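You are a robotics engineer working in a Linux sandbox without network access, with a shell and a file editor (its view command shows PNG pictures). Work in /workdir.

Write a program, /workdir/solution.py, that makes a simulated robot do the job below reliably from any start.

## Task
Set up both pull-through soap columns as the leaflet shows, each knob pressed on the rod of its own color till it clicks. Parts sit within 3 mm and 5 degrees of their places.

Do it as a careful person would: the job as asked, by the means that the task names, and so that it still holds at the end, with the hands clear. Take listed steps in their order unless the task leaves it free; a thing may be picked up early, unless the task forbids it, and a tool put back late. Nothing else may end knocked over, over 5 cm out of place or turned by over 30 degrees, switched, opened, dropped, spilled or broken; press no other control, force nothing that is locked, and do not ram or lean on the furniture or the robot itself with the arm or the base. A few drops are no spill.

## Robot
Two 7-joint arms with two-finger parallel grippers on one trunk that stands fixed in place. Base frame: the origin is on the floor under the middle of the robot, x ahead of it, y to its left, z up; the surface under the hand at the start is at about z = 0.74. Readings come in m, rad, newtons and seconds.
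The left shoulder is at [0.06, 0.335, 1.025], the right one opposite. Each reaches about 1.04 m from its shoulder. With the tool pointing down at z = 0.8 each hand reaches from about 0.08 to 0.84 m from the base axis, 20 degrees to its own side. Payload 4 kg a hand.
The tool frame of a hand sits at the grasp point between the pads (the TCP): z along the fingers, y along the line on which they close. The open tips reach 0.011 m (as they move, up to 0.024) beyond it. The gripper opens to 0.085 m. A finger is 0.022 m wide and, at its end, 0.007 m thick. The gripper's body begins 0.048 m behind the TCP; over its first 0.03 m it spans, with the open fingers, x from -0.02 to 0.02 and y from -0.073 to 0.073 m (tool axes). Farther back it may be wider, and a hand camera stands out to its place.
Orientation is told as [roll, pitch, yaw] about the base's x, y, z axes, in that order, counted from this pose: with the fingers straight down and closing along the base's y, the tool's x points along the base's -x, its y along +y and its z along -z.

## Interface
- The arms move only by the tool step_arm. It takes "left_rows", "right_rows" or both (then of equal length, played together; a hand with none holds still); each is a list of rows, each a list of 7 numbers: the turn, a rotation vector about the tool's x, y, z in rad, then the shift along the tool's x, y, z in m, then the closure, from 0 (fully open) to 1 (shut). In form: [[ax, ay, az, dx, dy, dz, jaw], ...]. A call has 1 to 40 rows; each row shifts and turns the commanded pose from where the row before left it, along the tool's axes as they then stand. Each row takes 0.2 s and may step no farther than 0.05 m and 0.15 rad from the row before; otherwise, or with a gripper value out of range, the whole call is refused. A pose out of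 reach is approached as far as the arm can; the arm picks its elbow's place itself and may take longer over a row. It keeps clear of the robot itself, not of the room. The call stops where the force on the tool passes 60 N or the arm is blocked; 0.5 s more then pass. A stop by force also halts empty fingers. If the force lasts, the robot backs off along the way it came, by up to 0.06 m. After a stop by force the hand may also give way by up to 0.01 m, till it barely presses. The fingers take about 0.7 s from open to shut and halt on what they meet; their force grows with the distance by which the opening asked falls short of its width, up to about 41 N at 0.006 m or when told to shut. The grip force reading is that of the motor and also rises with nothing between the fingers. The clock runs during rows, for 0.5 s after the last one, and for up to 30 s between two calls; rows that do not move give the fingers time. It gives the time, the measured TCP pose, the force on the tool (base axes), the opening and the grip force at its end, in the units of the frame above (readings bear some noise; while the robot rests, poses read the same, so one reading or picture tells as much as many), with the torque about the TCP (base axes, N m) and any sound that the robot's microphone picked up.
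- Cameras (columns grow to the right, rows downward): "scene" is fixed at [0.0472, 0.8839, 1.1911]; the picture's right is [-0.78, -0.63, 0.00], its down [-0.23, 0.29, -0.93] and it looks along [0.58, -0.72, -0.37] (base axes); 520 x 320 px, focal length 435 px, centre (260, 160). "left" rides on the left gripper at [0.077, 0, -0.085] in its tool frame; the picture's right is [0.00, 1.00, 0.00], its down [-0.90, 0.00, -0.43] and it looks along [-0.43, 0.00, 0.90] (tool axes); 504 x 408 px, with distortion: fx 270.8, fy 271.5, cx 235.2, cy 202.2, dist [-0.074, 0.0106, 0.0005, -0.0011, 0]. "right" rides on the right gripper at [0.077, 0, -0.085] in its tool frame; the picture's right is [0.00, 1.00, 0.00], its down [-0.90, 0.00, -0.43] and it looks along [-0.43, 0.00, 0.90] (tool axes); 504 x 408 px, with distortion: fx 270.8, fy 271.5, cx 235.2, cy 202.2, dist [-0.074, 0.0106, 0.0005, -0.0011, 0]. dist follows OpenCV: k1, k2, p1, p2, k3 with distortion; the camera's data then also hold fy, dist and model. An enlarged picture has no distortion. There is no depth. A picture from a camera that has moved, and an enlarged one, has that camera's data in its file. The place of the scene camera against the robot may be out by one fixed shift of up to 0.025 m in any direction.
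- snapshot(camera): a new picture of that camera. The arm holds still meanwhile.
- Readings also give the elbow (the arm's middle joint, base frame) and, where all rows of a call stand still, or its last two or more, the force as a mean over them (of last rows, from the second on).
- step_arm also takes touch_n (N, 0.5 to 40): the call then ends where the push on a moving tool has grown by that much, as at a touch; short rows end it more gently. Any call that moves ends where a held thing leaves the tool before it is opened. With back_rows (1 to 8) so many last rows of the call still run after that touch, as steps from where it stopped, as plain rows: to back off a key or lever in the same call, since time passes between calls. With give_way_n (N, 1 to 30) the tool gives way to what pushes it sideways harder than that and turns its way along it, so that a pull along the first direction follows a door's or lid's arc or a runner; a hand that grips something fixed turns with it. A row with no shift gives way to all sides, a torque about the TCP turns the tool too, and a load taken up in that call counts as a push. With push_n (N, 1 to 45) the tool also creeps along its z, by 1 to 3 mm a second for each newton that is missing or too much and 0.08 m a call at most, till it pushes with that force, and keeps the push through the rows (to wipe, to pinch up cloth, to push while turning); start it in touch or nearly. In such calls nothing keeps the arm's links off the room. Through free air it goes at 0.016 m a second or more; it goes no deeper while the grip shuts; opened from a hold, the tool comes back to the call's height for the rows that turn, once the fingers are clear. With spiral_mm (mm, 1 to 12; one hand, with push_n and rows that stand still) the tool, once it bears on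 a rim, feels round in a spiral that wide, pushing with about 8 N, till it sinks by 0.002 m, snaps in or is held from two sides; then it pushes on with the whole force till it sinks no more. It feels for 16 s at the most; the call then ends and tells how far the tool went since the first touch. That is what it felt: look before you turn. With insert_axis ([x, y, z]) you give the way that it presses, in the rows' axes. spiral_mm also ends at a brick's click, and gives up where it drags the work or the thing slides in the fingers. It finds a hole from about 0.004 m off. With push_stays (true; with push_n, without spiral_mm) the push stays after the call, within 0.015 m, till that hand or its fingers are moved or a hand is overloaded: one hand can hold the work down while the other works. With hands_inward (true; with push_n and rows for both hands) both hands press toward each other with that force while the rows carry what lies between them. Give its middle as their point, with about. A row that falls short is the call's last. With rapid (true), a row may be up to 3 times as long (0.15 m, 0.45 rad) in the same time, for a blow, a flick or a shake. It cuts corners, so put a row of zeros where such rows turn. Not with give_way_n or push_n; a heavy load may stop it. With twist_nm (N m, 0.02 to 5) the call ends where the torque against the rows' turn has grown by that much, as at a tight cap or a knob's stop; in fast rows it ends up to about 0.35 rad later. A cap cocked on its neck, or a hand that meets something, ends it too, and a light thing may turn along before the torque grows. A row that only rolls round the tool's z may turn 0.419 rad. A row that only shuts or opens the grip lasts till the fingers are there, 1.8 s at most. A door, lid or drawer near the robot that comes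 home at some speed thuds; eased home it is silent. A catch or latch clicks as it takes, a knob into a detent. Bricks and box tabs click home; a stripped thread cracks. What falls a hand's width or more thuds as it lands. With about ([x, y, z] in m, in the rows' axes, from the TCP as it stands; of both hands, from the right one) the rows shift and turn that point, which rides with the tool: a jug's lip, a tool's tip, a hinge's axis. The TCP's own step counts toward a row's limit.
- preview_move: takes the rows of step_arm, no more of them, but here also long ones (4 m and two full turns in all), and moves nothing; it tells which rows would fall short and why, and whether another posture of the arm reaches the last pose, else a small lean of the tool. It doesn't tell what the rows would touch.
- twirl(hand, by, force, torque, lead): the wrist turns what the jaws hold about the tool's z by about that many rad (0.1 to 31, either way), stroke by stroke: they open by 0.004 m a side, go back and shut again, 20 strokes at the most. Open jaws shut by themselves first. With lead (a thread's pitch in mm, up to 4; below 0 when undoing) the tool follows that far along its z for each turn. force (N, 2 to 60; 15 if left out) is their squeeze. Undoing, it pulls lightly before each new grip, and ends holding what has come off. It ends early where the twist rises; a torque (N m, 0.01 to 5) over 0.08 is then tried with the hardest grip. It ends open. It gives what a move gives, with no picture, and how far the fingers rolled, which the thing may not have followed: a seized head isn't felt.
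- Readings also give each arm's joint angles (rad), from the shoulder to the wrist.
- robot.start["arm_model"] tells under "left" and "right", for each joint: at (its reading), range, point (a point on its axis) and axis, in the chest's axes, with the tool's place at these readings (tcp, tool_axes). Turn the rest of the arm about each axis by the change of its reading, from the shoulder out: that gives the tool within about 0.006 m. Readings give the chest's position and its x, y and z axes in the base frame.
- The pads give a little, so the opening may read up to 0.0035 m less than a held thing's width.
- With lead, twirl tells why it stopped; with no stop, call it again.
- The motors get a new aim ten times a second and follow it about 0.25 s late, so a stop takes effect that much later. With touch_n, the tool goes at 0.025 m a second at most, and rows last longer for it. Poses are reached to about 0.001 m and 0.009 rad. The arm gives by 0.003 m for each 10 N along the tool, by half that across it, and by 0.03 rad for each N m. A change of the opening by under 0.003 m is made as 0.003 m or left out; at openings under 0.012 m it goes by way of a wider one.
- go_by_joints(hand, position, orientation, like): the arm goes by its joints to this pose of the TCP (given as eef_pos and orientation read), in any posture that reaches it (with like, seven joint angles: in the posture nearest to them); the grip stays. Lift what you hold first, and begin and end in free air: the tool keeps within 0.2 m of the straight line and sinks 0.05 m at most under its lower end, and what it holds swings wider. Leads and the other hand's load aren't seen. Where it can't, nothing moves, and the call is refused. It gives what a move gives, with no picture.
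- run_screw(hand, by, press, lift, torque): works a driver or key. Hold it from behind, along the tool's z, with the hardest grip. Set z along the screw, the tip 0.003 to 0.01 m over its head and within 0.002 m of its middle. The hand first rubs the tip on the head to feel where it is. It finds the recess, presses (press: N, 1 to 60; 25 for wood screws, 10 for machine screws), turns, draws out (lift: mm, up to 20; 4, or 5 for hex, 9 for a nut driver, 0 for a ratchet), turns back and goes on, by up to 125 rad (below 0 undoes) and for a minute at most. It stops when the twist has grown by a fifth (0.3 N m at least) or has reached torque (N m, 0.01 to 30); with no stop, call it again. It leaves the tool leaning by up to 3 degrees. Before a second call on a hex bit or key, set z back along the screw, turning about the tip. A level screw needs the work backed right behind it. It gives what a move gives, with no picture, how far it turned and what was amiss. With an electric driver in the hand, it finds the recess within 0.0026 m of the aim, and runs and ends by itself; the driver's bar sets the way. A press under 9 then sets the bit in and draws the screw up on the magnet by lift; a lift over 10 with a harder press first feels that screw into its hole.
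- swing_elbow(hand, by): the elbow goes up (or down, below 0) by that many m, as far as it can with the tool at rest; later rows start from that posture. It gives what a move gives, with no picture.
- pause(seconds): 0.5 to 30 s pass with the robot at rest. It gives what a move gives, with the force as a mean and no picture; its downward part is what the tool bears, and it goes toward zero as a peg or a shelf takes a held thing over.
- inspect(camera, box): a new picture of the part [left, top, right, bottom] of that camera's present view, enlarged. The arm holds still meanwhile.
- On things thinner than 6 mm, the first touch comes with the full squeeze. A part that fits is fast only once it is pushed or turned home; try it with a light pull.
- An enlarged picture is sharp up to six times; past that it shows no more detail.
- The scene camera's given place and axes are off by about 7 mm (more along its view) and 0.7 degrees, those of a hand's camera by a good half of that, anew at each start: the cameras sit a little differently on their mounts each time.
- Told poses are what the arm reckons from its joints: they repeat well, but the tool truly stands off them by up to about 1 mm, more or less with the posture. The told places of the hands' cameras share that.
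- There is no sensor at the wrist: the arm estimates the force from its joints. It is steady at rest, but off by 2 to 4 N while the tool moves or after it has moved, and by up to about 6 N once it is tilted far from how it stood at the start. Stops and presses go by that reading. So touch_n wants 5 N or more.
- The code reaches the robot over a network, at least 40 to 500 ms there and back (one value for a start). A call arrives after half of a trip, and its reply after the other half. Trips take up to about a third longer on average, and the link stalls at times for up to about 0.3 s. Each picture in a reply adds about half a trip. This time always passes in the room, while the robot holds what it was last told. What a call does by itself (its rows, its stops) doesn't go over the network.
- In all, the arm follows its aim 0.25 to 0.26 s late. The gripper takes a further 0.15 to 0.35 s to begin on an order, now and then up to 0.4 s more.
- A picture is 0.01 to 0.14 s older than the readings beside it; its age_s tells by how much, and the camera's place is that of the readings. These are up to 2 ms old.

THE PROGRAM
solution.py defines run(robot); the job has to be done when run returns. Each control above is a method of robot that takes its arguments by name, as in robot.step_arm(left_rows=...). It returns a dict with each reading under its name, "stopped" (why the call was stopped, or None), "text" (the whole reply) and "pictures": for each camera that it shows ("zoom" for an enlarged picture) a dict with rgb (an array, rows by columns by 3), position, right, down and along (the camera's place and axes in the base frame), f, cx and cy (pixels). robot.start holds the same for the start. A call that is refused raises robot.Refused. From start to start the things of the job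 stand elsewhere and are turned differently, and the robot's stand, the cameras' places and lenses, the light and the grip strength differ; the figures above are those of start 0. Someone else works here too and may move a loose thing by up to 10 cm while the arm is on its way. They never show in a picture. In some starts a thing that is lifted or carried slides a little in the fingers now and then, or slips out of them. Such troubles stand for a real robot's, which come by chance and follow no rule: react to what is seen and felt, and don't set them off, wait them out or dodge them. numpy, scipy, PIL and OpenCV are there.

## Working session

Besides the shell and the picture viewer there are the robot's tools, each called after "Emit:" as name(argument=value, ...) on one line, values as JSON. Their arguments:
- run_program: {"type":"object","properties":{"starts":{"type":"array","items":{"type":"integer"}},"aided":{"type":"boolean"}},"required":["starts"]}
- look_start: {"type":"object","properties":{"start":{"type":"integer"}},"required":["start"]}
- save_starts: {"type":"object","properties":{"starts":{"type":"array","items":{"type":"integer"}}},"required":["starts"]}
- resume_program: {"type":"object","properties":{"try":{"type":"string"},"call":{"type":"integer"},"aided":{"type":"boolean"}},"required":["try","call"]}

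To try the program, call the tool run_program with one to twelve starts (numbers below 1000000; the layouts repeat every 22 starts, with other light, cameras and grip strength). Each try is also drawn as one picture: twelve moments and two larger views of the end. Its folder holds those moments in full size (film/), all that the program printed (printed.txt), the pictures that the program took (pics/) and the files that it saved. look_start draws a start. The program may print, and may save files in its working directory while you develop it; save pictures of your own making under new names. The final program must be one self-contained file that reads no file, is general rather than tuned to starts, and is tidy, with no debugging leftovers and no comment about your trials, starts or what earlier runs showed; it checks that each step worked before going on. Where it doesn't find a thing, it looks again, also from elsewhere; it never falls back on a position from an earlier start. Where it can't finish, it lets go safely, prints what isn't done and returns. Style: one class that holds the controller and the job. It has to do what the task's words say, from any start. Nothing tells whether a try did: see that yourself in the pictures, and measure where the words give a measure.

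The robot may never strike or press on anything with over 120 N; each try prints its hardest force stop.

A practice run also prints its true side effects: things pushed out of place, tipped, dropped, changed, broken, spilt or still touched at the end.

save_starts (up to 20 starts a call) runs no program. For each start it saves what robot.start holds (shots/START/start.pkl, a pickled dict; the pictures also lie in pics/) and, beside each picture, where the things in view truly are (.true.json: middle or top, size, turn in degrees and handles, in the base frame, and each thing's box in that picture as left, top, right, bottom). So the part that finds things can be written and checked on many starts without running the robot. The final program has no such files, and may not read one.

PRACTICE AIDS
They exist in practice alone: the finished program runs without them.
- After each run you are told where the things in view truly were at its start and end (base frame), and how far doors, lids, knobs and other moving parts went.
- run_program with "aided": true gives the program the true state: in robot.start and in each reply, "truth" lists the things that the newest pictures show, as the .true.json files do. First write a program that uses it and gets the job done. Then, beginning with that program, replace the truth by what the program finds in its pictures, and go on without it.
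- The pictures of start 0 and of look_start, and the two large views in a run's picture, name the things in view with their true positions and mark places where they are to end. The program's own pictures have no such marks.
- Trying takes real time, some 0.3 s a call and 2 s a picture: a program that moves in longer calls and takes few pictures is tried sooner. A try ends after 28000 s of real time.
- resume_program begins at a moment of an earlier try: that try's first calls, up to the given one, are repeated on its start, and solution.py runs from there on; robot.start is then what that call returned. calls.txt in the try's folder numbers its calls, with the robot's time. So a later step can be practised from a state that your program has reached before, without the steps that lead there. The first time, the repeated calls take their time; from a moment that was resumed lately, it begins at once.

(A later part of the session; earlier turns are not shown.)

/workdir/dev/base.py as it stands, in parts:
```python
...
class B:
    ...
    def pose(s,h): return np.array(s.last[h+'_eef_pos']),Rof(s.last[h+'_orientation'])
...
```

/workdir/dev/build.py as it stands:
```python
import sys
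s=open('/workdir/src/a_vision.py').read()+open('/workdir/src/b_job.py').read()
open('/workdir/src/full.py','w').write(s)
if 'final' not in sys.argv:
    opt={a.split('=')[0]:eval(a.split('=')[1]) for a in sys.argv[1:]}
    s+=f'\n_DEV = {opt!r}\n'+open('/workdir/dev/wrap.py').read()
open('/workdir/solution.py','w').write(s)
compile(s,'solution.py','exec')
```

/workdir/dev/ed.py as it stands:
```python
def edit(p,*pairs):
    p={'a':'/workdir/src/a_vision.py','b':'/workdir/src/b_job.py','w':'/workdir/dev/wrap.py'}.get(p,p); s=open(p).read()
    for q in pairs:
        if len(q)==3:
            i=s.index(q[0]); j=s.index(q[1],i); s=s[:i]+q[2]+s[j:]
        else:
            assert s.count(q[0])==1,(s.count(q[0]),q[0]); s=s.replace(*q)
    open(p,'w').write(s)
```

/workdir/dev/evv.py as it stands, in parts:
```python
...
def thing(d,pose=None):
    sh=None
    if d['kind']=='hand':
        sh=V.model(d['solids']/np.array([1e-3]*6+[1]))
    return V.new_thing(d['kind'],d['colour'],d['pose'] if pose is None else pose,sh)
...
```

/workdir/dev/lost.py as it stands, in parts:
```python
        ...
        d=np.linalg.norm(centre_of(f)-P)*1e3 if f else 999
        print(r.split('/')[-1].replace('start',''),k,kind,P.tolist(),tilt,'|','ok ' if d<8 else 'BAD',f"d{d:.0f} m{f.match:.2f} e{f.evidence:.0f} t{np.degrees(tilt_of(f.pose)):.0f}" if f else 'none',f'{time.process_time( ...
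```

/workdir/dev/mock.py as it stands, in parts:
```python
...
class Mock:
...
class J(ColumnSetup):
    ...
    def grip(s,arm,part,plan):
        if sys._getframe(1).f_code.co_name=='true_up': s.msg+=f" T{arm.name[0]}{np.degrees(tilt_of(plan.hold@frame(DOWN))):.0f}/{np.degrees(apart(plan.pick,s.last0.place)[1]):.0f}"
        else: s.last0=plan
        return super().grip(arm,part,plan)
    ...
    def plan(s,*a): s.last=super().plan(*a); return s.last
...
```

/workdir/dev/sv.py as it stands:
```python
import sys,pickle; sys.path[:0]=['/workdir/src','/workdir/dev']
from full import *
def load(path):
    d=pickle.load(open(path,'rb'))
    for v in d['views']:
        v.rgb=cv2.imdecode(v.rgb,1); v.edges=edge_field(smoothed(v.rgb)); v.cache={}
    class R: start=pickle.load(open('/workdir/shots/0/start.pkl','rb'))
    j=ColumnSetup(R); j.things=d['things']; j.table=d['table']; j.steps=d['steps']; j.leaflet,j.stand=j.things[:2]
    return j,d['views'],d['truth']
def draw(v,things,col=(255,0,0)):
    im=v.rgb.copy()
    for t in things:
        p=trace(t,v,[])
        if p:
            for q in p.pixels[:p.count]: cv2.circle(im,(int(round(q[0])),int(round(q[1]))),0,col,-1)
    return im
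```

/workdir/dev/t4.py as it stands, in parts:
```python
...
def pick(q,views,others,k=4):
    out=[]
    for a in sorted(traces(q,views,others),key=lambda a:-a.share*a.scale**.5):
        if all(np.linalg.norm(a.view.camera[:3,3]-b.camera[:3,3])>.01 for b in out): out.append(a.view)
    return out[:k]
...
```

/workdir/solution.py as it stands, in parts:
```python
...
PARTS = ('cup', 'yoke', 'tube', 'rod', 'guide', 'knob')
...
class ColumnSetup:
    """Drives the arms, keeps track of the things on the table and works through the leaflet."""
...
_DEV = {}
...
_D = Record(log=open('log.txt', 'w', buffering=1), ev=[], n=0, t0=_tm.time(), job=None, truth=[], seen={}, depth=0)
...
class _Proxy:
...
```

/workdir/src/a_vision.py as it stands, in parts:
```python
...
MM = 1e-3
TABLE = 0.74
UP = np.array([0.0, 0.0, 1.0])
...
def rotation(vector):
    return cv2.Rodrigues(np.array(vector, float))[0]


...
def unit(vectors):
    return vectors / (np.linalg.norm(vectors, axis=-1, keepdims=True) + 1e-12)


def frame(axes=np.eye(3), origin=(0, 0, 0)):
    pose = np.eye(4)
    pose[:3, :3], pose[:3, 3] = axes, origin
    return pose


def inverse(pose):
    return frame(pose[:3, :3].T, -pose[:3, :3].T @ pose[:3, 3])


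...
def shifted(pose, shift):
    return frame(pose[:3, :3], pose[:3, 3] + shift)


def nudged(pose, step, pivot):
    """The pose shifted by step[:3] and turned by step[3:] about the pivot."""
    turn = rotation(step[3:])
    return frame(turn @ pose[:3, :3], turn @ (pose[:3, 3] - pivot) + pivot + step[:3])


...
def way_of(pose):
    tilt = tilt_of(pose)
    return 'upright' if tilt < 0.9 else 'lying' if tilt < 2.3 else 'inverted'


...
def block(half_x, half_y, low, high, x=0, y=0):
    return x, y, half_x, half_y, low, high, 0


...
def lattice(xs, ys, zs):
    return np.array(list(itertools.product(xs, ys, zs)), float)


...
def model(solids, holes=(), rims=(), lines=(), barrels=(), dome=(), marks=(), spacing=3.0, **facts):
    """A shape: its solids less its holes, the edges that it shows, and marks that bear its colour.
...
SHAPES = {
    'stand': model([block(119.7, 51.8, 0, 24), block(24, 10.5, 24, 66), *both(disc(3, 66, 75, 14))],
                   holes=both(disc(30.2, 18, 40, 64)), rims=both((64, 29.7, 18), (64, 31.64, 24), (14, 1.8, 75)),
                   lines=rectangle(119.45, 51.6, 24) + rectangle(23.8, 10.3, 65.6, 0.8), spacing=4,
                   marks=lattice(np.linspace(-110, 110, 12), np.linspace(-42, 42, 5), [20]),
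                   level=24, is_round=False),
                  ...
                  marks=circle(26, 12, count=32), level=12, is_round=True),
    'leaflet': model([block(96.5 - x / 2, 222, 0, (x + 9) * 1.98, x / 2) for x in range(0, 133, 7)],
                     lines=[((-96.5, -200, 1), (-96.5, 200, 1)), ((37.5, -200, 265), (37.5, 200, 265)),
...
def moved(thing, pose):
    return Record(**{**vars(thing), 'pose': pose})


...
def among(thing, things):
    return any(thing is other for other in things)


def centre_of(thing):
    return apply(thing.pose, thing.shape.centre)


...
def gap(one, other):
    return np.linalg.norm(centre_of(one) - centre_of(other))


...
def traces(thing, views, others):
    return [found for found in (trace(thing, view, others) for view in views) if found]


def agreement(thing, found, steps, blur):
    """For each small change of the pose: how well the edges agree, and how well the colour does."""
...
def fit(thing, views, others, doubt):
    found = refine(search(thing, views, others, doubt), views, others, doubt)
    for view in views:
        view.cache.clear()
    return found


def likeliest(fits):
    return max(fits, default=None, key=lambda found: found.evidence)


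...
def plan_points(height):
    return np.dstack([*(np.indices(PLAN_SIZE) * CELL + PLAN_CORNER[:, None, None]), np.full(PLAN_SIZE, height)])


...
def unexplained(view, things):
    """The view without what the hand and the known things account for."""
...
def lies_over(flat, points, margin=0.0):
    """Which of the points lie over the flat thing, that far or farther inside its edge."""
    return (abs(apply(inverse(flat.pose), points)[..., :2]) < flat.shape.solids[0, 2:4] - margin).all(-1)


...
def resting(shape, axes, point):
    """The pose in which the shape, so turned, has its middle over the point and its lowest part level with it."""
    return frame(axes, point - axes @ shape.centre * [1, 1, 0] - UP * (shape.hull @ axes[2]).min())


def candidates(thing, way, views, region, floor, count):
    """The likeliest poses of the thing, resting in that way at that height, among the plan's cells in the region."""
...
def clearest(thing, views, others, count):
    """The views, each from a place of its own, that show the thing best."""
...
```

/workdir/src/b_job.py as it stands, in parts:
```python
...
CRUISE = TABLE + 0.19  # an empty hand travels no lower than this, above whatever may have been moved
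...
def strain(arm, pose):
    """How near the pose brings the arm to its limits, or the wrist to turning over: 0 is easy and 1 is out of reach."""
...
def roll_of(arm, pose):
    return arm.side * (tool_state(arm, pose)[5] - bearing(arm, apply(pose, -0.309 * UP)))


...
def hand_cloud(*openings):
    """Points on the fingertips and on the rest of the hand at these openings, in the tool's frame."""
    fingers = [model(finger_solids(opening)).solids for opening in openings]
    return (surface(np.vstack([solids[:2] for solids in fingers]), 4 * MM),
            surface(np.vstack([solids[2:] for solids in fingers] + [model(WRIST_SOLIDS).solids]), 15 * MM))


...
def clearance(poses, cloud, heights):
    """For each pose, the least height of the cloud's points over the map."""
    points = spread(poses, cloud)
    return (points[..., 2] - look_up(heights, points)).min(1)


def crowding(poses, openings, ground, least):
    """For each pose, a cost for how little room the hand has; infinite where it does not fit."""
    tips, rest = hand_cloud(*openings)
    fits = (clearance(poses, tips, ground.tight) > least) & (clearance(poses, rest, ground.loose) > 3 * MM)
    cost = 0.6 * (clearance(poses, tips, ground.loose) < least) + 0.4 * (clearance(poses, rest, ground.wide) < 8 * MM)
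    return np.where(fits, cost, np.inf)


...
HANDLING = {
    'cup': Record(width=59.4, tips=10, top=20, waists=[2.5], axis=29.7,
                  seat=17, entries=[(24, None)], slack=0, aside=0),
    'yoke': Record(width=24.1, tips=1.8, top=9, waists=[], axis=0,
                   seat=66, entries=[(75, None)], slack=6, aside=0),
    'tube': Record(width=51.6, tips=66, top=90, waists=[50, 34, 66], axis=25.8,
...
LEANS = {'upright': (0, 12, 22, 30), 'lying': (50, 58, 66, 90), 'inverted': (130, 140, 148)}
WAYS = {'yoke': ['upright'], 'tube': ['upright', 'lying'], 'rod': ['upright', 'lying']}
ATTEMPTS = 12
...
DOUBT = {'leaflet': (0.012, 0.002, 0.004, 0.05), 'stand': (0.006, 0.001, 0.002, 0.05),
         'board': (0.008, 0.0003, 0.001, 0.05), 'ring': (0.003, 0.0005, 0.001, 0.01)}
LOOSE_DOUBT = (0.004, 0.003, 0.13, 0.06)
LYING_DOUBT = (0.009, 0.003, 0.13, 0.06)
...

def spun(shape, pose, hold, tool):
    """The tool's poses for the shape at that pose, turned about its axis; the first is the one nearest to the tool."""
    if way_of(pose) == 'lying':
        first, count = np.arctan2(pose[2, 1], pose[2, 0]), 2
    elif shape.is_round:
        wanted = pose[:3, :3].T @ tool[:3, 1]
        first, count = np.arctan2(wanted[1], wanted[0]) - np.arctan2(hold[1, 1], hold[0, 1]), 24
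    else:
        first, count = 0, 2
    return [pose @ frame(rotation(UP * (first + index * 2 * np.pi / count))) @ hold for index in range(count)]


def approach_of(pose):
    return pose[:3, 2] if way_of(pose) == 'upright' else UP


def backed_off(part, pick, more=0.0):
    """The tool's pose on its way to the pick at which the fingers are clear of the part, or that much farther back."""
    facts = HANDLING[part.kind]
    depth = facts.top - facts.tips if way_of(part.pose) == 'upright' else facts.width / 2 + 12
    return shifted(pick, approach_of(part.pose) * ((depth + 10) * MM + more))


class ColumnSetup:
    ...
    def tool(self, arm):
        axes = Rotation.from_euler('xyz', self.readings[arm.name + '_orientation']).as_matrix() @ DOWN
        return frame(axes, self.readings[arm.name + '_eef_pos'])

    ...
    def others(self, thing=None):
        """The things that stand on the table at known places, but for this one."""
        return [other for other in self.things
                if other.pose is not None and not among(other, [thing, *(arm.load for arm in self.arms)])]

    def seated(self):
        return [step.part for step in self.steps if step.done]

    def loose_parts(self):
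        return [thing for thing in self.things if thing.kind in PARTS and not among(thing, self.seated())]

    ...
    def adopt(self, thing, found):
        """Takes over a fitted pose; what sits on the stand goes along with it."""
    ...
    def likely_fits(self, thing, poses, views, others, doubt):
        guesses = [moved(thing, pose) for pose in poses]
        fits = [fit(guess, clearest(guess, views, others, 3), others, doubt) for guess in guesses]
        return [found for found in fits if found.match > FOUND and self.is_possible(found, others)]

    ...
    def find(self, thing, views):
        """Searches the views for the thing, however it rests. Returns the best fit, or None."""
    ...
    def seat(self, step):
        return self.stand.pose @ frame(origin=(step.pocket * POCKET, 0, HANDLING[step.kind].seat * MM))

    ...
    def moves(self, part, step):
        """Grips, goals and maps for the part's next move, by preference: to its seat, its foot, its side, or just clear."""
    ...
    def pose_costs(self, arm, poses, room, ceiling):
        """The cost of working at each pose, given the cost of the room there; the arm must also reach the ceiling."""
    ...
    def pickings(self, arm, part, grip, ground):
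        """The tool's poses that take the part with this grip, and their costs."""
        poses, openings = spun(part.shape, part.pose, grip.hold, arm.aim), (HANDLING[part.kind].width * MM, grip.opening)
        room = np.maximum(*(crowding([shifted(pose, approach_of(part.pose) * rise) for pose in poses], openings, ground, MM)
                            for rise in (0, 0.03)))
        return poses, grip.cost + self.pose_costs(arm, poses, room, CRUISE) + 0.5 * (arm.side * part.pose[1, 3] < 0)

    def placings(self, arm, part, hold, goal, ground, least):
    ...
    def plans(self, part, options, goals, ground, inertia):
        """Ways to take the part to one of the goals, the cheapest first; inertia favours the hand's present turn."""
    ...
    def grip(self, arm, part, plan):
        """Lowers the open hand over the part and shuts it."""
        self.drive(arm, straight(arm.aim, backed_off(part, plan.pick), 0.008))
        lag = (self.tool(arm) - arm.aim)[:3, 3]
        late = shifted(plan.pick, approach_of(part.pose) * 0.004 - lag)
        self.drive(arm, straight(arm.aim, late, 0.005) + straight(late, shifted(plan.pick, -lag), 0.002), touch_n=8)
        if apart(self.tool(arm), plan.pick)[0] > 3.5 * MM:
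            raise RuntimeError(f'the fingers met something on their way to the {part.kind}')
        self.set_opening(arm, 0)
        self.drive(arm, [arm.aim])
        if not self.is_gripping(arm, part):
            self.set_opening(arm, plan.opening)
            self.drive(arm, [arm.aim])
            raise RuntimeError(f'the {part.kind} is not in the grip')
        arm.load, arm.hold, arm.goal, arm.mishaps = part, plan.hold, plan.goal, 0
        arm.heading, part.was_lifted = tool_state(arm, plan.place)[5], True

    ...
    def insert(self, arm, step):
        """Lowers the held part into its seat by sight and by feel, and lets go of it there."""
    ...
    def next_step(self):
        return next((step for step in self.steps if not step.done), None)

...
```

```bash
cd /workdir && cat > /tmp/v.py <<'E'
import sys; sys.path[:0]=['/workdir/dev']
from lost import *
CASES=[('017_start1',2,[.463,-.143],None),('027_start56',2,[.575,-.047],3),('027_start56',3,[.575,-.047],3)]+[('027_start60',k,[.81,.112],97) for k in (2,3,4,5,6,7,8)]
out=[]
for run,k,P,h in CASES:
    j,V,T=load(f'/workdir/runs/{run}/survey{k}.pkl')
    for t in j.things: t.shape=SHAPES[t.kind]
    tube=[t for t in j.things if t.kind=='tube' and t.was_lifted and not among(t,j.seated())][0]; tube.pose=None
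    O=j.others(tube); fits=[]
    for hh in ([h] if h else range(0,180,10)):
        g=moved(tube,resting(tube.shape,rotation(UP*np.radians(hh))@rotation([0,1.57,0]),np.array([*P,.74])))
        fits.append(fit(g,clearest(g,V,O,3),O,LOOSE_DOUBT))
    f=likeliest(fits)
    U=[unexplained(v,[j.table,*O]) for v in V]; pts=plan_points(TABLE)
    C=candidates(tube,'lying',U,lies_over(j.table,pts,.012)&(pts[...,0]<.9),TABLE+.004,14)
    s=''
    for n,c in enumerate(C):
        d=(centre_of(moved(tube,c))-centre_of(f))*1e3; ax=f.pose[:3,2]
        if np.linalg.norm(d)<45: s+=f" #{n} along {d@ax:.0f} across {d@np.cross(UP,ax):.0f} ang {np.degrees(np.arccos(abs(c[:3,2]@ax))):.0f};"
    print(run,k,f'm{f.match:.2f}',s); out.append((run,k,f.pose,C))
pickle.dump(out,open('/tmp/ly.pkl','wb'))
E
OMP_NUM_THREADS=1 python /tmp/v.py
```

```text
017_start1 2 m0.51  #0 along -3 across -2 ang 8; #1 along -1 across -44 ang 83; #2 along -28 across 2 ang 33; #3 along -24 across -36 ang 77; #4 along -36 across 24 ang 63; #7 along 19 across -4 ang 8; #8 along -2 across 21 ang 13; #12 along 9 across -24 ang 63;
027_start56 2 m0.53  #0 along -10 across 4 ang 23; #2 along -32 across 1 ang 78; #3 along 10 across 16 ang 87; #6 along -9 across -19 ang 38; #11 along -26 across 22 ang 73;
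027_start56 3 m0.56  #1 along 10 across 3 ang 7; #5 along -12 across -8 ang 73; #12 along 10 across 42 ang 73; #13 along -12 across 21 ang 77;
027_start60 2 m0.53  #0 along 6 across -15 ang 88; #1 along 7 across 27 ang 18; #2 along -13 across 18 ang 32; #9 along 28 across -13 ang 82; #10 along -20 across -14 ang 88;
027_start60 3 m0.55  #0 along -0 across 20 ang 22; #1 along 5 across 42 ang 12; #8 along -20 across 31 ang 8; #12 along 13 across -8 ang 88;
027_start60 4 m0.53  #0 along 12 across -15 ang 89; #1 along 5 across 24 ang 31; #4 along -17 across 22 ang 9; #7 along -12 across -14 ang 89; #13 along 25 across 13 ang 51;
027_start60 5 m0.59  #0 along 4 across 37 ang 8; #5 along -2 across -9 ang 88; #8 along 13 across 17 ang 28; #10 along -38 across -8 ang 88; #12 along -15 across 18 ang 38; #13 along 34 across -10 ang 88;
027_start60 6 m0.42  #0 along 11 across 31 ang 2; #2 along -17 across 23 ang 9; #4 along 14 across -13 ang 89; #8 along -6 across -37 ang 89;
027_start60 7 m0.51  #0 along 6 across -14 ang 89; #1 along 7 across 32 ang 9; #2 along -13 across 20 ang 31; #3 along 17 across 11 ang 29; #7 along 28 across -13 ang 81;
027_start60 8 m0.49  #0 along 10 across 27 ang 32; #1 along -12 across 31 ang 9; #3 along 13 across -8 ang 88; #6 along -13 across -7 ang 88;
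```

```bash
cd /workdir && cat > /tmp/v.py <<'E'
import sys; sys.path[:0]=['/workdir/dev']
from lost import *
def swept(thing, views, others, blur):
    span=np.arange(-36,37,2)*MM; shifts=np.c_[lattice(span,span,[0]),np.zeros((len(span)**2,3))]
    res=[]
    for turn in np.radians(range(0,180,5)):
        guess=moved(thing,nudged(thing.pose,np.r_[0,0,0,UP*turn],centre_of(thing)))
        found=traces(guess,views,others)
        if found:
            e=agreement(guess,found,shifts,blur)[0]; res.append((e.max(),shifted(guess.pose,shifts[e.argmax(),:3])))
    return sorted(res,key=lambda r:-r[0])
for run,k,pose,C in pickle.load(open('/tmp/ly.pkl','rb'))[int(sys.argv[1])::2]:
    j,V,T=load(f'/workdir/runs/{run}/survey{k}.pkl')
    for t in j.things: t.shape=SHAPES[t.kind]
    tube=[t for t in j.things if t.kind=='tube' and t.was_lifted and not among(t,j.seated())][0]; tube.pose=None
    O=j.others(tube); f=moved(tube,pose)
    c=next(c for c in C if np.linalg.norm(centre_of(moved(tube,c))-centre_of(f))<.04); g=moved(tube,c)
    U=[unexplained(v,[j.table,*O]) for v in V]; s=''
    for name,W in (('masked',U),('raw',V)):
      for blur in (0,1.2*MM):
        t=time.process_time(); R=swept(g,clearest(g,W,O,4),O,blur)
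        ok=[n for n,(e,p) in enumerate(R) if np.linalg.norm(centre_of(moved(tube,p))-centre_of(f))<.006 and abs(p[:3,2]@pose[:3,2])>.99]
        bad=[e for e,p in R if np.linalg.norm(centre_of(moved(tube,p))-centre_of(f))>.008 or abs(p[:3,2]@pose[:3,2])<.97]
        s+=f" | {name}{blur*1e3:.0f} #{ok[0] if ok else '-'} {R[ok[0]][0] if ok else 0:.2f}/{bad[0]:.2f}"
    print(run,k,s,f'{time.process_time()-t:.1f}s')
E
export OMP_NUM_THREADS=1; python /tmp/v.py 0 & python /tmp/v.py 1; wait
```

```text
027_start56 2  | masked0 #0 0.27/0.14 | masked1 #0 0.24/0.13 | raw0 #0 0.32/0.15 | raw1 #0 0.29/0.14 1.4s
027_start60 2  | masked0 #0 0.25/0.17 | masked1 #0 0.24/0.17 | raw0 #- 0.00/0.37 | raw1 #- 0.00/0.36 1.1s
027_start60 4  | masked0 #0 0.23/0.15 | masked1 #0 0.21/0.13 | raw0 #3 0.29/0.33 | raw1 #4 0.27/0.31 1.2s
027_start60 6  | masked0 #0 0.21/0.11 | masked1 #0 0.19/0.11 | raw0 #0 0.33/0.24 | raw1 #0 0.29/0.25 1.4s
027_start60 8  | masked0 #0 0.20/0.16 | masked1 #0 0.19/0.16 | raw0 #1 0.29/0.24 | raw1 #0 0.34/0.24 1.3s
017_start1 2  | masked0 #1 0.22/0.13 | masked1 #0 0.19/0.11 | raw0 #1 0.22/0.22 | raw1 #1 0.19/0.20 1.3s
027_start56 3  | masked0 #0 0.23/0.12 | masked1 #0 0.20/0.11 | raw0 #- 0.00/0.22 | raw1 #- 0.00/0.20 1.7s
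027_start60 3  | masked0 #0 0.23/0.18 | masked1 #0 0.22/0.18 | raw0 #1 0.34/0.29 | raw1 #1 0.33/0.28 1.5s
027_start60 5  | masked0 #0 0.19/0.12 | masked1 #0 0.18/0.13 | raw0 #0 0.32/0.25 | raw1 #0 0.31/0.25 1.2s
027_start60 7  | masked0 #0 0.23/0.16 | masked1 #0 0.23/0.16 | raw0 #- 0.00/0.37 | raw1 #- 0.00/0.35 1.2s
```

```bash
cd /workdir && cat > /tmp/e.py <<'E'
import sys; sys.path.insert(0,'/workdir/dev')
from ed import edit
edit('a',
('''def clearest(thing, views, others, count):''','''def swept(thing, views, others):
    """The pose of the lying thing, near its place and at any heading, that agrees best with the edges in the views."""
    span, views = np.arange(-36, 37, 2) * MM, clearest(thing, views, others, 4)
    steps, options = np.pad(lattice(span, span, [0]), ((0, 0), (0, 3))), [(0, thing.pose)]
    for turn in np.radians(range(0, 180, 5)):
        guess = moved(thing, nudged(thing.pose, np.r_[0, 0, 0, UP * turn], centre_of(thing)))
        if found := traces(guess, views, others):
            edges = agreement(guess, found, steps, 0)[0]
            options.append((edges.max(), shifted(guess.pose, steps[edges.argmax(), :3])))
    return max(options, key=lambda option: option[0])[1]


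def clearest(thing, views, others, count):'''))
edit('b',
('''        return self.likely_fits(thing, poses, views, others, DOUBT.get(thing.kind, LYING_DOUBT if way == 'lying' else LOOSE_DOUBT))
''','''        if (thing.kind, way) == ('tube', 'lying'):
            poses = [swept(moved(thing, pose), views, others) for pose in poses]
        return self.likely_fits(thing, poses, views, others, DOUBT.get(thing.kind, LOOSE_DOUBT))
'''),
("LYING_DOUBT = (0.009, 0.003, 0.13, 0.06)\n",""))
E
python /tmp/e.py; python dev/build.py; cat > /tmp/v.py <<'E'
import sys; sys.path[:0]=['/workdir/dev']
from lost import *
for run,k,pose,C in pickle.load(open('/tmp/ly.pkl','rb'))[int(sys.argv[1])::2]:
    j,V,T=load(f'/workdir/runs/{run}/survey{k}.pkl')
    for t in j.things: t.shape=SHAPES[t.kind]
    tube=[t for t in j.things if t.kind=='tube' and t.was_lifted and not among(t,j.seated())][0]; tube.pose=None
    t=time.process_time(); f=j.find(tube,V)
    print(run,k,f"d{gap(f,moved(tube,pose))*1e3:.0f} m{f.match:.2f} e{f.evidence:.0f}" if f else None,f'{time.process_time()-t:.0f}s',flush=True)
E
export OMP_NUM_THREADS=1; python /tmp/v.py 0 & python /tmp/v.py 1; wait
```

```text
017_start1 2 d0 m0.53 e80 36s
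027_start56 2 d1 m0.54 e110 37s
027_start56 3 d1 m0.57 e130 33s
027_start60 2 d0 m0.47 e82 38s
027_start60 3 d3 m0.40 e40 35s
027_start60 4 d1 m0.50 e95 34s
027_start60 5 d0 m0.52 e85 32s
027_start60 6 None 34s
027_start60 7 d1 m0.59 e123 34s
027_start60 8 d1 m0.40 e41 36s
```

```bash
cd /workdir && cat > /tmp/v.py <<'E'
import sys; sys.path[:0]=['/workdir/dev']
from lost import *
import mock
run,k,pose,C=pickle.load(open('/tmp/ly.pkl','rb'))[3]
j0,V,T=load(f'/workdir/runs/{run}/survey{k}.pkl')
r=mock.Mock(16); j=mock.J(r); r.job=j; j.msg=''; j.things=j0.things; j.steps=j0.steps; j.table=j0.table; j.leaflet,j.stand=j.things[:2]; j.surveys=1
for t in j.things: t.shape=SHAPES[t.kind]
tube=[t for t in j.things if t.kind=='tube' and t.was_lifted and not among(t,j.seated())][0]; j.adopt(tube,moved(tube,pose))
print(tube.pose.round(3), (inverse(j.leaflet.pose)@tube.pose)[:3,3].round(4))
step=j.next_step()
for n,(options,goals,ground) in enumerate(j.moves(tube,step)):
    print(n,len(options),len(goals),[(round(p.cost,2),p.arm.name) for p in j.plans(tube,options,goals,ground,0)[:4]])
    arm=j.arms[0]; st=[]
    for g in options:
        poses=spun(tube.shape,tube.pose,g.hold,arm.aim); tips,rest=hand_cloud(.0516,g.opening)
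        for p in poses: st.append((round(clearance([p],tips,ground.tight)[0]*1e3),round(clearance([p],rest,ground.loose)[0]*1e3),round(strain(arm,p),2),round(roll_of(arm,p),1)))
    print(sorted(st,key=lambda s:-min(s[:2]))[:5])
E
OMP_NUM_THREADS=1 python /tmp/v.py
```

```text
[[-0.    -1.    -0.027  0.811]
 [-0.002 -0.027  1.     0.067]
 [-1.     0.001 -0.002  0.766]
 [ 0.     0.     0.     1.   ]] [-0.1231  0.1019  0.022 ]
0 144 6 []
[(-31, -48, np.float64(1.0), np.float64(5.0)), (-31, -48, np.float64(1.0), np.float64(1.9)), (-31, -48, np.float64(1.0), np.float64(5.0)), (-31, -48, np.float64(1.0), np.float64(1.9)), (-33, -50, np.float64(1.0), np.float64(5.0))]
1 144 8 []
[(-31, -48, np.float64(1.0), np.float64(5.0)), (-31, -48, np.float64(1.0), np.float64(1.9)), (-31, -48, np.float64(1.0), np.float64(5.0)), (-31, -48, np.float64(1.0), np.float64(1.9)), (-33, -50, np.float64(1.0), np.float64(5.0))]
2 440 18 []
[(-24, -34, np.float64(1.0), np.float64(5.2)), (-24, -34, np.float64(1.0), np.float64(2.1)), (-24, -34, np.float64(1.0), np.float64(5.2)), (-24, -34, np.float64(1.0), np.float64(2.1)), (-24, -35, np.float64(1.0), np.float64(5.2))]
```

```bash
cd /workdir && cat > /tmp/e.py <<'E'
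import sys; sys.path.insert(0,'/workdir/dev')
from ed import edit
edit('a',
("model([block(96.5 - x / 2, 222, 0, (x + 9) * 1.98, x / 2) for x in range(0, 133, 7)],",
 "model([block(96.5 - x / 2, 222, 0, (x + step + 1) * 1.98, x / 2)\n                      for step, xs in ((3, range(0, 30, 3)), (12, range(30, 133, 12))) for x in xs],"))
edit('b',
('def spun(shape, pose, hold, tool):','def approach_of','''def spun(shape, pose, hold, tool, cants=(0,)):
    """The tool's poses for the shape at that pose, turned about its axis; a lying one is held from above, or so far off it."""
    if way_of(pose) == 'lying':
        angles = np.arctan2(pose[2, 1], pose[2, 0]) + np.r_[cants, np.add(cants, np.pi)]
    elif shape.is_round:
        wanted = pose[:3, :3].T @ tool[:3, 1]
        angles = np.arctan2(wanted[1], wanted[0]) - np.arctan2(hold[1, 1], hold[0, 1]) + np.radians(range(0, 360, 15))
    else:
        angles = 0, np.pi
    return [pose @ frame(rotation(UP * angle)) @ hold for angle in angles]


'''),
('''def approach_of(pose):
    return pose[:3, 2] if way_of(pose) == 'upright' else UP
''','''def approach_of(part, pick):
    """The direction from which the open fingers come down on both sides of the part."""
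    return part.pose[:3, 2] if way_of(part.pose) == 'upright' else unit(UP - pick[2, 1] * pick[:3, 1])
'''),
("shifted(pick, approach_of(part.pose) * ((depth","shifted(pick, approach_of(part, pick) * ((depth"),
("shifted(plan.pick, approach_of(part.pose) * 0.004","shifted(plan.pick, approach_of(part, plan.pick) * 0.004"),
('''        poses, openings = spun(part.shape, part.pose, grip.hold, arm.aim), (HANDLING[part.kind].width * MM, grip.opening)
        room = np.maximum(*(crowding([shifted(pose, approach_of(part.pose) * rise) for pose in poses], openings, ground, MM)
                            for rise in (0, 0.03)))
        return poses, grip.cost + self.pose_costs(arm, poses, room, CRUISE) + 0.5 * (arm.side * part.pose[1, 3] < 0)
''','''        poses, openings = spun(part.shape, part.pose, grip.hold, arm.aim, CANTS), (HANDLING[part.kind].width * MM, grip.opening)
        room = np.maximum(*(crowding([shifted(pose, approach_of(part, pose) * rise) for pose in poses], openings, ground, MM)
                            for rise in (0, 0.03)))
        costs = self.pose_costs(arm, poses, room, CRUISE) + 3 * abs(np.array(poses)[:, 2, 1]) * (way_of(part.pose) == 'lying')
        return poses, grip.cost + costs + 0.5 * (arm.side * part.pose[1, 3] < 0)
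'''),
("WAYS = {","CANTS = (0, -0.25, 0.25, -0.45, 0.45, -0.6, 0.6)  # in rad about a lying part's axis, to get a finger in beside it\nWAYS = {"),
)
E
python /tmp/e.py; python dev/build.py; cat > /tmp/v.py <<'E'
import sys; sys.path[:0]=['/workdir/dev']
from lost import *
import mock
run,k,pose,C=pickle.load(open('/tmp/ly.pkl','rb'))[3]
j0,V,T=load(f'/workdir/runs/{run}/survey{k}.pkl')
r=mock.Mock(16); j=mock.J(r); r.job=j; j.msg=''; j.things=j0.things; j.steps=j0.steps; j.table=j0.table; j.leaflet,j.stand=j.things[:2]; j.surveys=1
for t in j.things: t.shape=SHAPES[t.kind]
tube=[t for t in j.things if t.kind=='tube' and t.was_lifted and not among(t,j.seated())][0]
step=j.next_step(); print(j.leaflet.pose[:3,3])
for dx,dy in ((0,0),(.005,0),(.009,0),(.009,-.1),(.009,-.2)):
    j.adopt(tube,moved(tube,shifted(pose,j.leaflet.pose[:3,:3]@[dx,dy,0])))
    t=time.time(); p=j.plan(tube,step,0)
    print(dx,dy,p and (p.arm.name,round(p.cost,2),'cant',round(p.pick[2,1],2),'z',p.pick[:3,2].round(2),p.opening,way_of(p.goal.pose)),f'{time.time()-t:.1f}s')
E
OMP_NUM_THREADS=1 python /tmp/v.py
```

```text
[ 0.94532422 -0.01915662  0.74402887]
0 0 ('left', np.float64(5.23), 'cant', np.float64(-0.56), 'z', array([ 0.49, -0.52, -0.7 ]), 0.0686, 'upright') 2.5s
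0.005 0 ('left', np.float64(4.86), 'cant', np.float64(-0.56), 'z', array([ 0.56,  0.01, -0.83]), 0.0686, 'lying') 4.0s
0.009 0 ('left', np.float64(5.26), 'cant', np.float64(-0.56), 'z', array([ 0.56,  0.01, -0.83]), 0.0686, 'lying') 3.9s
0.009 -0.1 ('right', np.float64(5.12), 'cant', np.float64(0.56), 'z', array([ 0.56,  0.01, -0.83]), 0.0686, 'lying') 4.0s
0.009 -0.2 ('right', np.float64(6.01), 'cant', np.float64(0.56), 'z', array([ 0.5 ,  0.42, -0.75]), 0.0686, 'upright') 2.1s
```

```bash
cd /workdir && python dev/build.py steps=5 && (OMP_NUM_THREADS=1 python dev/mock.py 15 & OMP_NUM_THREADS=1 python dev/mock.py 16; wait)
```

```text
Both columns are set up.
15 cR0/0.0 cL0/0.0 yL12/0.8 tL0/0.1 tR0/0.0 rR0/0.0 rL0/0.4 gL0/0.3 gR0/0.3 kR0/0.7 Tr0/0 kR66*[ 0.54 -0.28] r1.2 s0.00/2.4 kR12/1.4 Tr12/0 sim 334 cpu 12 reach 0.709
Both columns are set up.
16 cR12/0.8 cL0/0.0 yL12/1.5 tL0/0.0 tR12/0.8 rR12/0.8 rL0/0.0 gL0/0.0 gR12/0.8 kR12/1.4 Tr12/0 kR90*[0.46 0.  ] r1.5 s0.00/1.0 kR58*[ 0.47 -0.11] r1.0 s0.00/1.2 kR0/0.6 Tr0/0 sim 357 cpu 19 reach 0.690
```

Emit:
run_program(starts=[60,56], aided=true)

```text
start 60: the program ran to its end; ended at 347 s after 249 calls; force stops 0; side effects: none; picture: runs/028_start60/film.png
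truly, at the start (base frame, m): column stand middle [0.648, -0.025, 0.777], turned 154.0 degrees; double ring yoke middle [0.726, 0.207, 0.75], turned -78.0 degrees; end cup middle [0.439, 0.263, 0.756], turned 73.0 degrees; column tube middle [0.589, 0.427, 0.791], turned 70.0 degrees; pink disc rod middle [0.682, 0.396, 0.809], turned 35.0 degrees; spoked rod guide middle [0.434, 0.42, 0.753], turned 169.0 degrees; end cup middle [0.504, -0.241, 0.756], turned 88.0 degrees; column tube middle [0.68, -0.362, 0.791], turned -67.0 degrees; teal disc rod middle [0.64, -0.263, 0.809], turned -131.0 degrees; spoked rod guide middle [0.462, -0.374, 0.753], turned 41.0 degrees; pink knob middle [0.539, -0.144, 0.752], turned 156.0 degrees; teal knob middle [0.566, -0.286, 0.757], turned 162.0 degrees; right column parts board middle [0.595, -0.282, 0.746], turned -97.0 degrees; left column parts board middle [0.576, 0.324, 0.746], turned -92.0 degrees
truly, at the end (base frame, m): column stand middle [0.648, -0.025, 0.777], turned 154.0 degrees; double ring yoke middle [0.647, -0.025, 0.81], turned -26.0 degrees; end cup middle [0.591, 0.002, 0.767], turned 72.0 degrees; column tube middle [0.59, 0.002, 0.806], turned 71.0 degrees; pink disc rod middle [0.682, 0.396, 0.809], turned 35.0 degrees; spoked rod guide middle [0.434, 0.42, 0.753], turned 169.0 degrees; end cup middle [0.705, -0.053, 0.767], turned 88.0 degrees; column tube middle [0.704, -0.054, 0.806], turned -37.0 degrees; teal disc rod middle [0.64, -0.263, 0.809], turned -131.0 degrees; spoked rod guide middle [0.462, -0.374, 0.753], turned 41.0 degrees; pink knob middle [0.539, -0.144, 0.752], turned 156.0 degrees; teal knob middle [0.566, -0.286, 0.757], turned 162.0 degrees; left column parts board middle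 [0.576, 0.324, 0.746], turned -92.0 degrees; right column parts board middle [0.595, -0.282, 0.746], turned -97.0 degrees
Mishap: the yoke slipped out of the left hand.
Both columns are set up.

start 56: the program ran to its end; ended at 431 s after 245 calls; force stops 0; side effects: none; picture: runs/028_start56/film.png
truly, at the start (base frame, m): column stand middle [0.511, 0.105, 0.777], turned 106.0 degrees; double ring yoke middle [0.579, 0.5, 0.75], turned 82.0 degrees; end cup middle [0.324, 0.324, 0.756], turned 23.0 degrees; column tube middle [0.381, 0.51, 0.79], turned -24.0 degrees; pink disc rod middle [0.401, 0.377, 0.809], turned 147.0 degrees; spoked rod guide middle [0.306, 0.447, 0.753], turned -175.0 degrees; end cup middle [0.31, -0.052, 0.756], turned -120.0 degrees; column tube middle [0.478, -0.282, 0.791], turned -154.0 degrees; teal disc rod middle [0.486, -0.136, 0.809], turned 138.0 degrees; spoked rod guide middle [0.35, -0.229, 0.753], turned -5.0 degrees; pink knob middle [0.454, -0.052, 0.755], turned 17.0 degrees; teal knob middle [0.593, -0.172, 0.755], turned -63.0 degrees; right column parts board middle [0.43, -0.168, 0.746], turned -95.0 degrees; left column parts board middle [0.466, 0.4, 0.746], turned -82.0 degrees; column mould leaflet middle [0.83, 0.085, 0.873], turned -84.0 degrees
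truly, at the end (base frame, m): column stand middle [0.511, 0.105, 0.777], turned 106.0 degrees; double ring yoke middle [0.511, 0.105, 0.81], turned 106.0 degrees; end cup middle [0.494, 0.166, 0.767], turned 23.0 degrees; column tube middle [0.494, 0.167, 0.806], turned -25.0 degrees; pink disc rod middle [0.401, 0.377, 0.809], turned 147.0 degrees; spoked rod guide middle [0.306, 0.447, 0.753], turned -175.0 degrees; end cup middle [0.528, 0.043, 0.767], turned -129.0 degrees; column tube middle [0.528, 0.044, 0.806], turned -154.0 degrees; teal disc rod middle [0.486, -0.136, 0.809], turned 138.0 degrees; spoked rod guide middle [0.35, -0.229, 0.753], turned -5.0 degrees; pink knob middle [0.454, -0.052, 0.755], turned 17.0 degrees; teal knob middle [0.593, -0.172, 0.755], turned -63.0 degrees; left column parts board middle [0.466, 0.4, 0.746], turned -82.0 degrees; thumb nut middle [0.518, -0.718, 0.746], turned -90.0 degrees; thumb nut middle [0.592, -0.718, 0.746], turned -90.0 degrees
Mishap: the cup slipped out of the left hand.
Both columns are set up.
```

```bash
cd /workdir && sed -n '143,149p' runs/027_start60/calls.txt | cut -c1-150; grep -n "pause" runs/027_start56/calls.txt | head -3 | cut -c1-120; cat > /tmp/e.py <<'E'
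import sys; sys.path.insert(0,'/workdir/dev')
from ed import edit
edit('w',("    try:\n        _D.job = ColumnSetup(_Proxy(robot))\n","""    try:
        px = _Proxy(robot)
        if not all(h in robot.start.get('pictures', {}) for h in ('left', 'right')):
            px.start = {**robot.start, 'pictures': {h: robot.snapshot(camera=h)['pictures'][h] for h in ('left', 'right')}}
        _D.job = ColumnSetup(px)
        if _DEV.get('lifted'):
            for t in _D.job.things: t.was_lifted = t.kind in PARTS
"""))
E
python /tmp/e.py; python dev/build.py steps=5; tail -5 solution.py | cut -c1-200; cat dev/build.py
```

```text
143 211.3 s step_arm
144 212.4 s step_arm
145 216.2 s step_arm
146 217.8 s pause
147 218.6 s step_arm
148 225.2 s step_arm
149 225.2 s inspect
179:179 327.6 s pause
            for c, v in res.items(): _say('AUDIT', c, np.round(np.mean(v, 0), 1).tolist(), round(float(np.linalg.norm(np.mean(v, 0))), 1), np.round(v, 1).tolist())
            j.park(arm)
    except Exception: print(_tb.format_exc()[-900:]); _say(_tb.format_exc())
    finally:
        _pk.dump((_D.ev, _D.views), open('ev.pkl', 'wb')); _say(f"END real {_tm.time()-_D.t0:.0f} cpu {_tm.process_time():.0f} rss {_rs.getrusage(0).ru_maxrss//1024}")
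import sys
s=open('/workdir/src/a_vision.py').read()+open('/workdir/src/b_job.py').read()
open('/workdir/src/full.py','w').write(s)
if 'final' not in sys.argv:
    opt={a.split('=')[0]:eval(a.split('=')[1]) for a in sys.argv[1:]}
    s+=f'\n_DEV = {opt!r}\n'+open('/workdir/dev/wrap.py').read()
open('/workdir/solution.py','w').write(s)
compile(s,'solution.py','exec')
```

```bash
cd /workdir && cat > /tmp/e.py <<'E'
import sys; sys.path.insert(0,'/workdir/dev')
from ed import edit
edit('w',("def run(robot):\n","""_cs = ColumnSetup.check_seated
def _check(self, views):
    if self.surveys == 1:
        for st in self.steps[:_DEV.get('done', 0)]:
            st.part = next(p for p in self.loose_parts() if (p.kind, p.colour) == (st.kind, st.colour)); st.part.pose = self.seat(st); st.done = True
    return _cs(self, views)
ColumnSetup.check_seated = _check
def run(robot):
"""),("t.was_lifted = t.kind in PARTS","t.was_lifted = t.kind == _DEV['lifted']"))
E
python /tmp/e.py; python dev/build.py steps=5 done=3 "lifted='tube'"
```

```text
(no output)
```

Emit:
resume_program(try="027_start60", call=147, aided=true)

```text
start 60: the program ran to its end; ended at 453 s after 155 calls; force stops 0; side effects: none; picture: runs/029_start60/film.png
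truly, at the start (base frame, m): column stand middle [0.648, -0.025, 0.777], turned 154.0 degrees; double ring yoke middle [0.726, 0.207, 0.75], turned -78.0 degrees; end cup middle [0.439, 0.263, 0.756], turned 73.0 degrees; column tube middle [0.589, 0.427, 0.791], turned 70.0 degrees; pink disc rod middle [0.682, 0.396, 0.809], turned 35.0 degrees; spoked rod guide middle [0.434, 0.42, 0.753], turned 169.0 degrees; end cup middle [0.504, -0.241, 0.756], turned 88.0 degrees; column tube middle [0.68, -0.362, 0.791], turned -67.0 degrees; teal disc rod middle [0.64, -0.263, 0.809], turned -131.0 degrees; spoked rod guide middle [0.462, -0.374, 0.753], turned 41.0 degrees; pink knob middle [0.539, -0.144, 0.752], turned 156.0 degrees; teal knob middle [0.566, -0.286, 0.757], turned 162.0 degrees; right column parts board middle [0.595, -0.282, 0.746], turned -97.0 degrees; left column parts board middle [0.576, 0.324, 0.746], turned -92.0 degrees
truly, at the end (base frame, m): column stand middle [0.648, -0.025, 0.777], turned 154.0 degrees; double ring yoke middle [0.647, -0.026, 0.81], turned -26.0 degrees; end cup middle [0.591, 0.002, 0.767], turned 71.0 degrees; column tube middle [0.59, 0.003, 0.806], turned 69.0 degrees; pink disc rod middle [0.682, 0.396, 0.809], turned 35.0 degrees; spoked rod guide middle [0.434, 0.42, 0.753], turned 169.0 degrees; end cup middle [0.705, -0.053, 0.767], turned 88.0 degrees; column tube middle [0.704, -0.053, 0.806], turned -40.0 degrees; teal disc rod middle [0.64, -0.263, 0.809], turned -131.0 degrees; spoked rod guide middle [0.462, -0.374, 0.753], turned 41.0 degrees; pink knob middle [0.539, -0.144, 0.752], turned 156.0 degrees; teal knob middle [0.566, -0.286, 0.757], turned 162.0 degrees; left column parts board middle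 [0.576, 0.324, 0.746], turned -92.0 degrees; right column parts board middle [0.595, -0.282, 0.746], turned -97.0 degrees
Both columns are set up.
```

```bash
cd /workdir; grep -E "TROUBLE|TRUTH|measure|plan |find tube|preview|release|touch_n" runs/029_start60/log.txt | cut -c1-180 | head -24
```

```text
 295.1 find tube m0.70 [679.3, -362.5, 746.0] t0.1 h0.0 [2.7s ev59]
 295.1 find tube m0.50 [811.4, 65.8, 767.7] t91.3 h-89.8 [30.8s ev93]
 333.7 plan tube left cost 5.19 lean 58 open 69 roll 1.5->2.2 spot [460.0, 20.0, 740.0] t0.0 h141.8 [1.7s ev102]
 340.5 measure tube m0.56 [812.0, 66.7, 763.6] t89.2 h32.8 ERR [1, 0, -2] tilt 90 [0.4s ev110]
 340.5 plan tube left cost 6.01 lean 66 open 69 roll 1.6->2.2 spot [480.0, 280.0, 746.0] t0.0 h172.5 [1.4s ev110]
 344.8 measure tube m0.74 [812.2, 66.7, 763.8] t89.6 h17.2 ERR [2, 0, -2] tilt 90 [0.1s ev112]
 344.8 plan tube left cost 5.76 lean 66 open 69 roll 1.6->2.1 spot [480.0, 280.0, 746.0] t0.0 h172.5 [1.5s ev112]
 347.7   #73 l n11 {'touch_n': 8} [798.0, 134.7, 781.9] F [-1.5, -0.1, 0.1] w 69.1 j [-0.1, 1.1, -0.4, 1.3, -0.1, 0.2, 1.8]
 358.5 measure_load tube m0.74 in tool [-52.4, -2.1, -46.7] t65.0 h0.1 ERR [0, 1, 1] tilt 178 [0.0s ev113]
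 359.6   #79 l n11 {'touch_n': 6} [472.8, 260.4, 813.5] F [-0.6, -0.6, 0.0] w 52.0 j [1.3, 1.2, 0.8, 1.7, 0.3, 1.0, 0.9] stopped in row 11 (left hand): the force on the tool change
 362.4 release tube rel [286.5, -198.7, 6.1] t0.1 h19.1
 362.4   TRUTH column tube [0.479, 0.278, 0.791] 180
 365.1 plan tube left cost 0.11 lean 0 open 69 roll 1.4->1.9 seat [0.1s ev113]
 368.9 measure tube m0.77 [479.1, 277.6, 745.1] t0.3 h172.6 ERR [0, 0, -1] tilt 180 [0.1s ev116]
 368.9 plan tube left cost 0.01 lean 0 open 69 roll 1.4->1.9 seat [0.1s ev116]
 370.6 measure tube m0.74 [478.9, 277.7, 744.5] t0.4 h172.6 ERR [0, 0, -1] tilt 180 [0.1s ev118]
 370.6 plan tube left cost 0.01 lean 0 open 69 roll 1.4->1.9 seat [0.2s ev118]
 372.3   #92 l n10 {'touch_n': 8} [480.4, 277.9, 831.1] F [-0.8, 0.1, 1.9] w 69.1 j [0.4, 0.6, 0.4, 1.9, -0.3, 0.7, 2.0]
 381.9 measure_load tube m0.73 in tool [-0.5, -0.3, -86.1] t0.6 h0.0 ERR [0, 0, -1] tilt 180 [0.1s ev120]
 384.5   #101 l n8 {'touch_n': 7} [591.1, 3.2, 895.4] F [-1.0, -0.5, 1.7] w 51.5 j [0.7, 0.9, 0.4, 1.0, -0.4, 1.3, 1.5]
 386.6   #103 l n6 {'touch_n': 7} [591.2, 3.2, 887.5] F [-0.2, -1.1, 1.5] w 51.5 j [0.7, 0.9, 0.4, 1.0, -0.4, 1.3, 1.5]
 388.8   #105 l n7 {'touch_n': 7} [591.3, 3.1, 877.7] F [-1.1, 0.2, 0.4] w 51.5 j [0.7, 0.9, 0.4, 1.0, -0.4, 1.3, 1.5]
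 391.1   #107 l n26 {'touch_n': 8} [590.8, 2.5, 846.6] F [-0.8, 1.5, 2.6] w 51.5 j [0.7, 0.9, 0.4, 1.1, -0.4, 1.2, 1.5] stopped in row 26 (left hand): the force on the tool changed
 398.4 release tube rel [64.1, 0.1, 20.3] t0.4 h-78.3
```

```bash
cd /workdir && cat > /tmp/e.py <<'E'
import sys; sys.path.insert(0,'/workdir/dev')
from ed import edit
edit('w',("""        for r in rows[at:]: r[6]""","""        if _DEV.get('tip'):
            a = _D.g.uniform(0, 6.28); rows = rows[:at] + [[0.13 * np.cos(a), 0.13 * np.sin(a), 0, 0, 0, -0.002, 1.0] for _ in range(4)] + [[0.] * 7]; at = len(rows) - 1
        for r in rows[at:]: r[6]"""))
E
python /tmp/e.py; python dev/build.py steps=6 drops=2 tip=1 seed=5 "among=[3,4]" "when=(0.35,0.7)"
```

```text
(no output)
```

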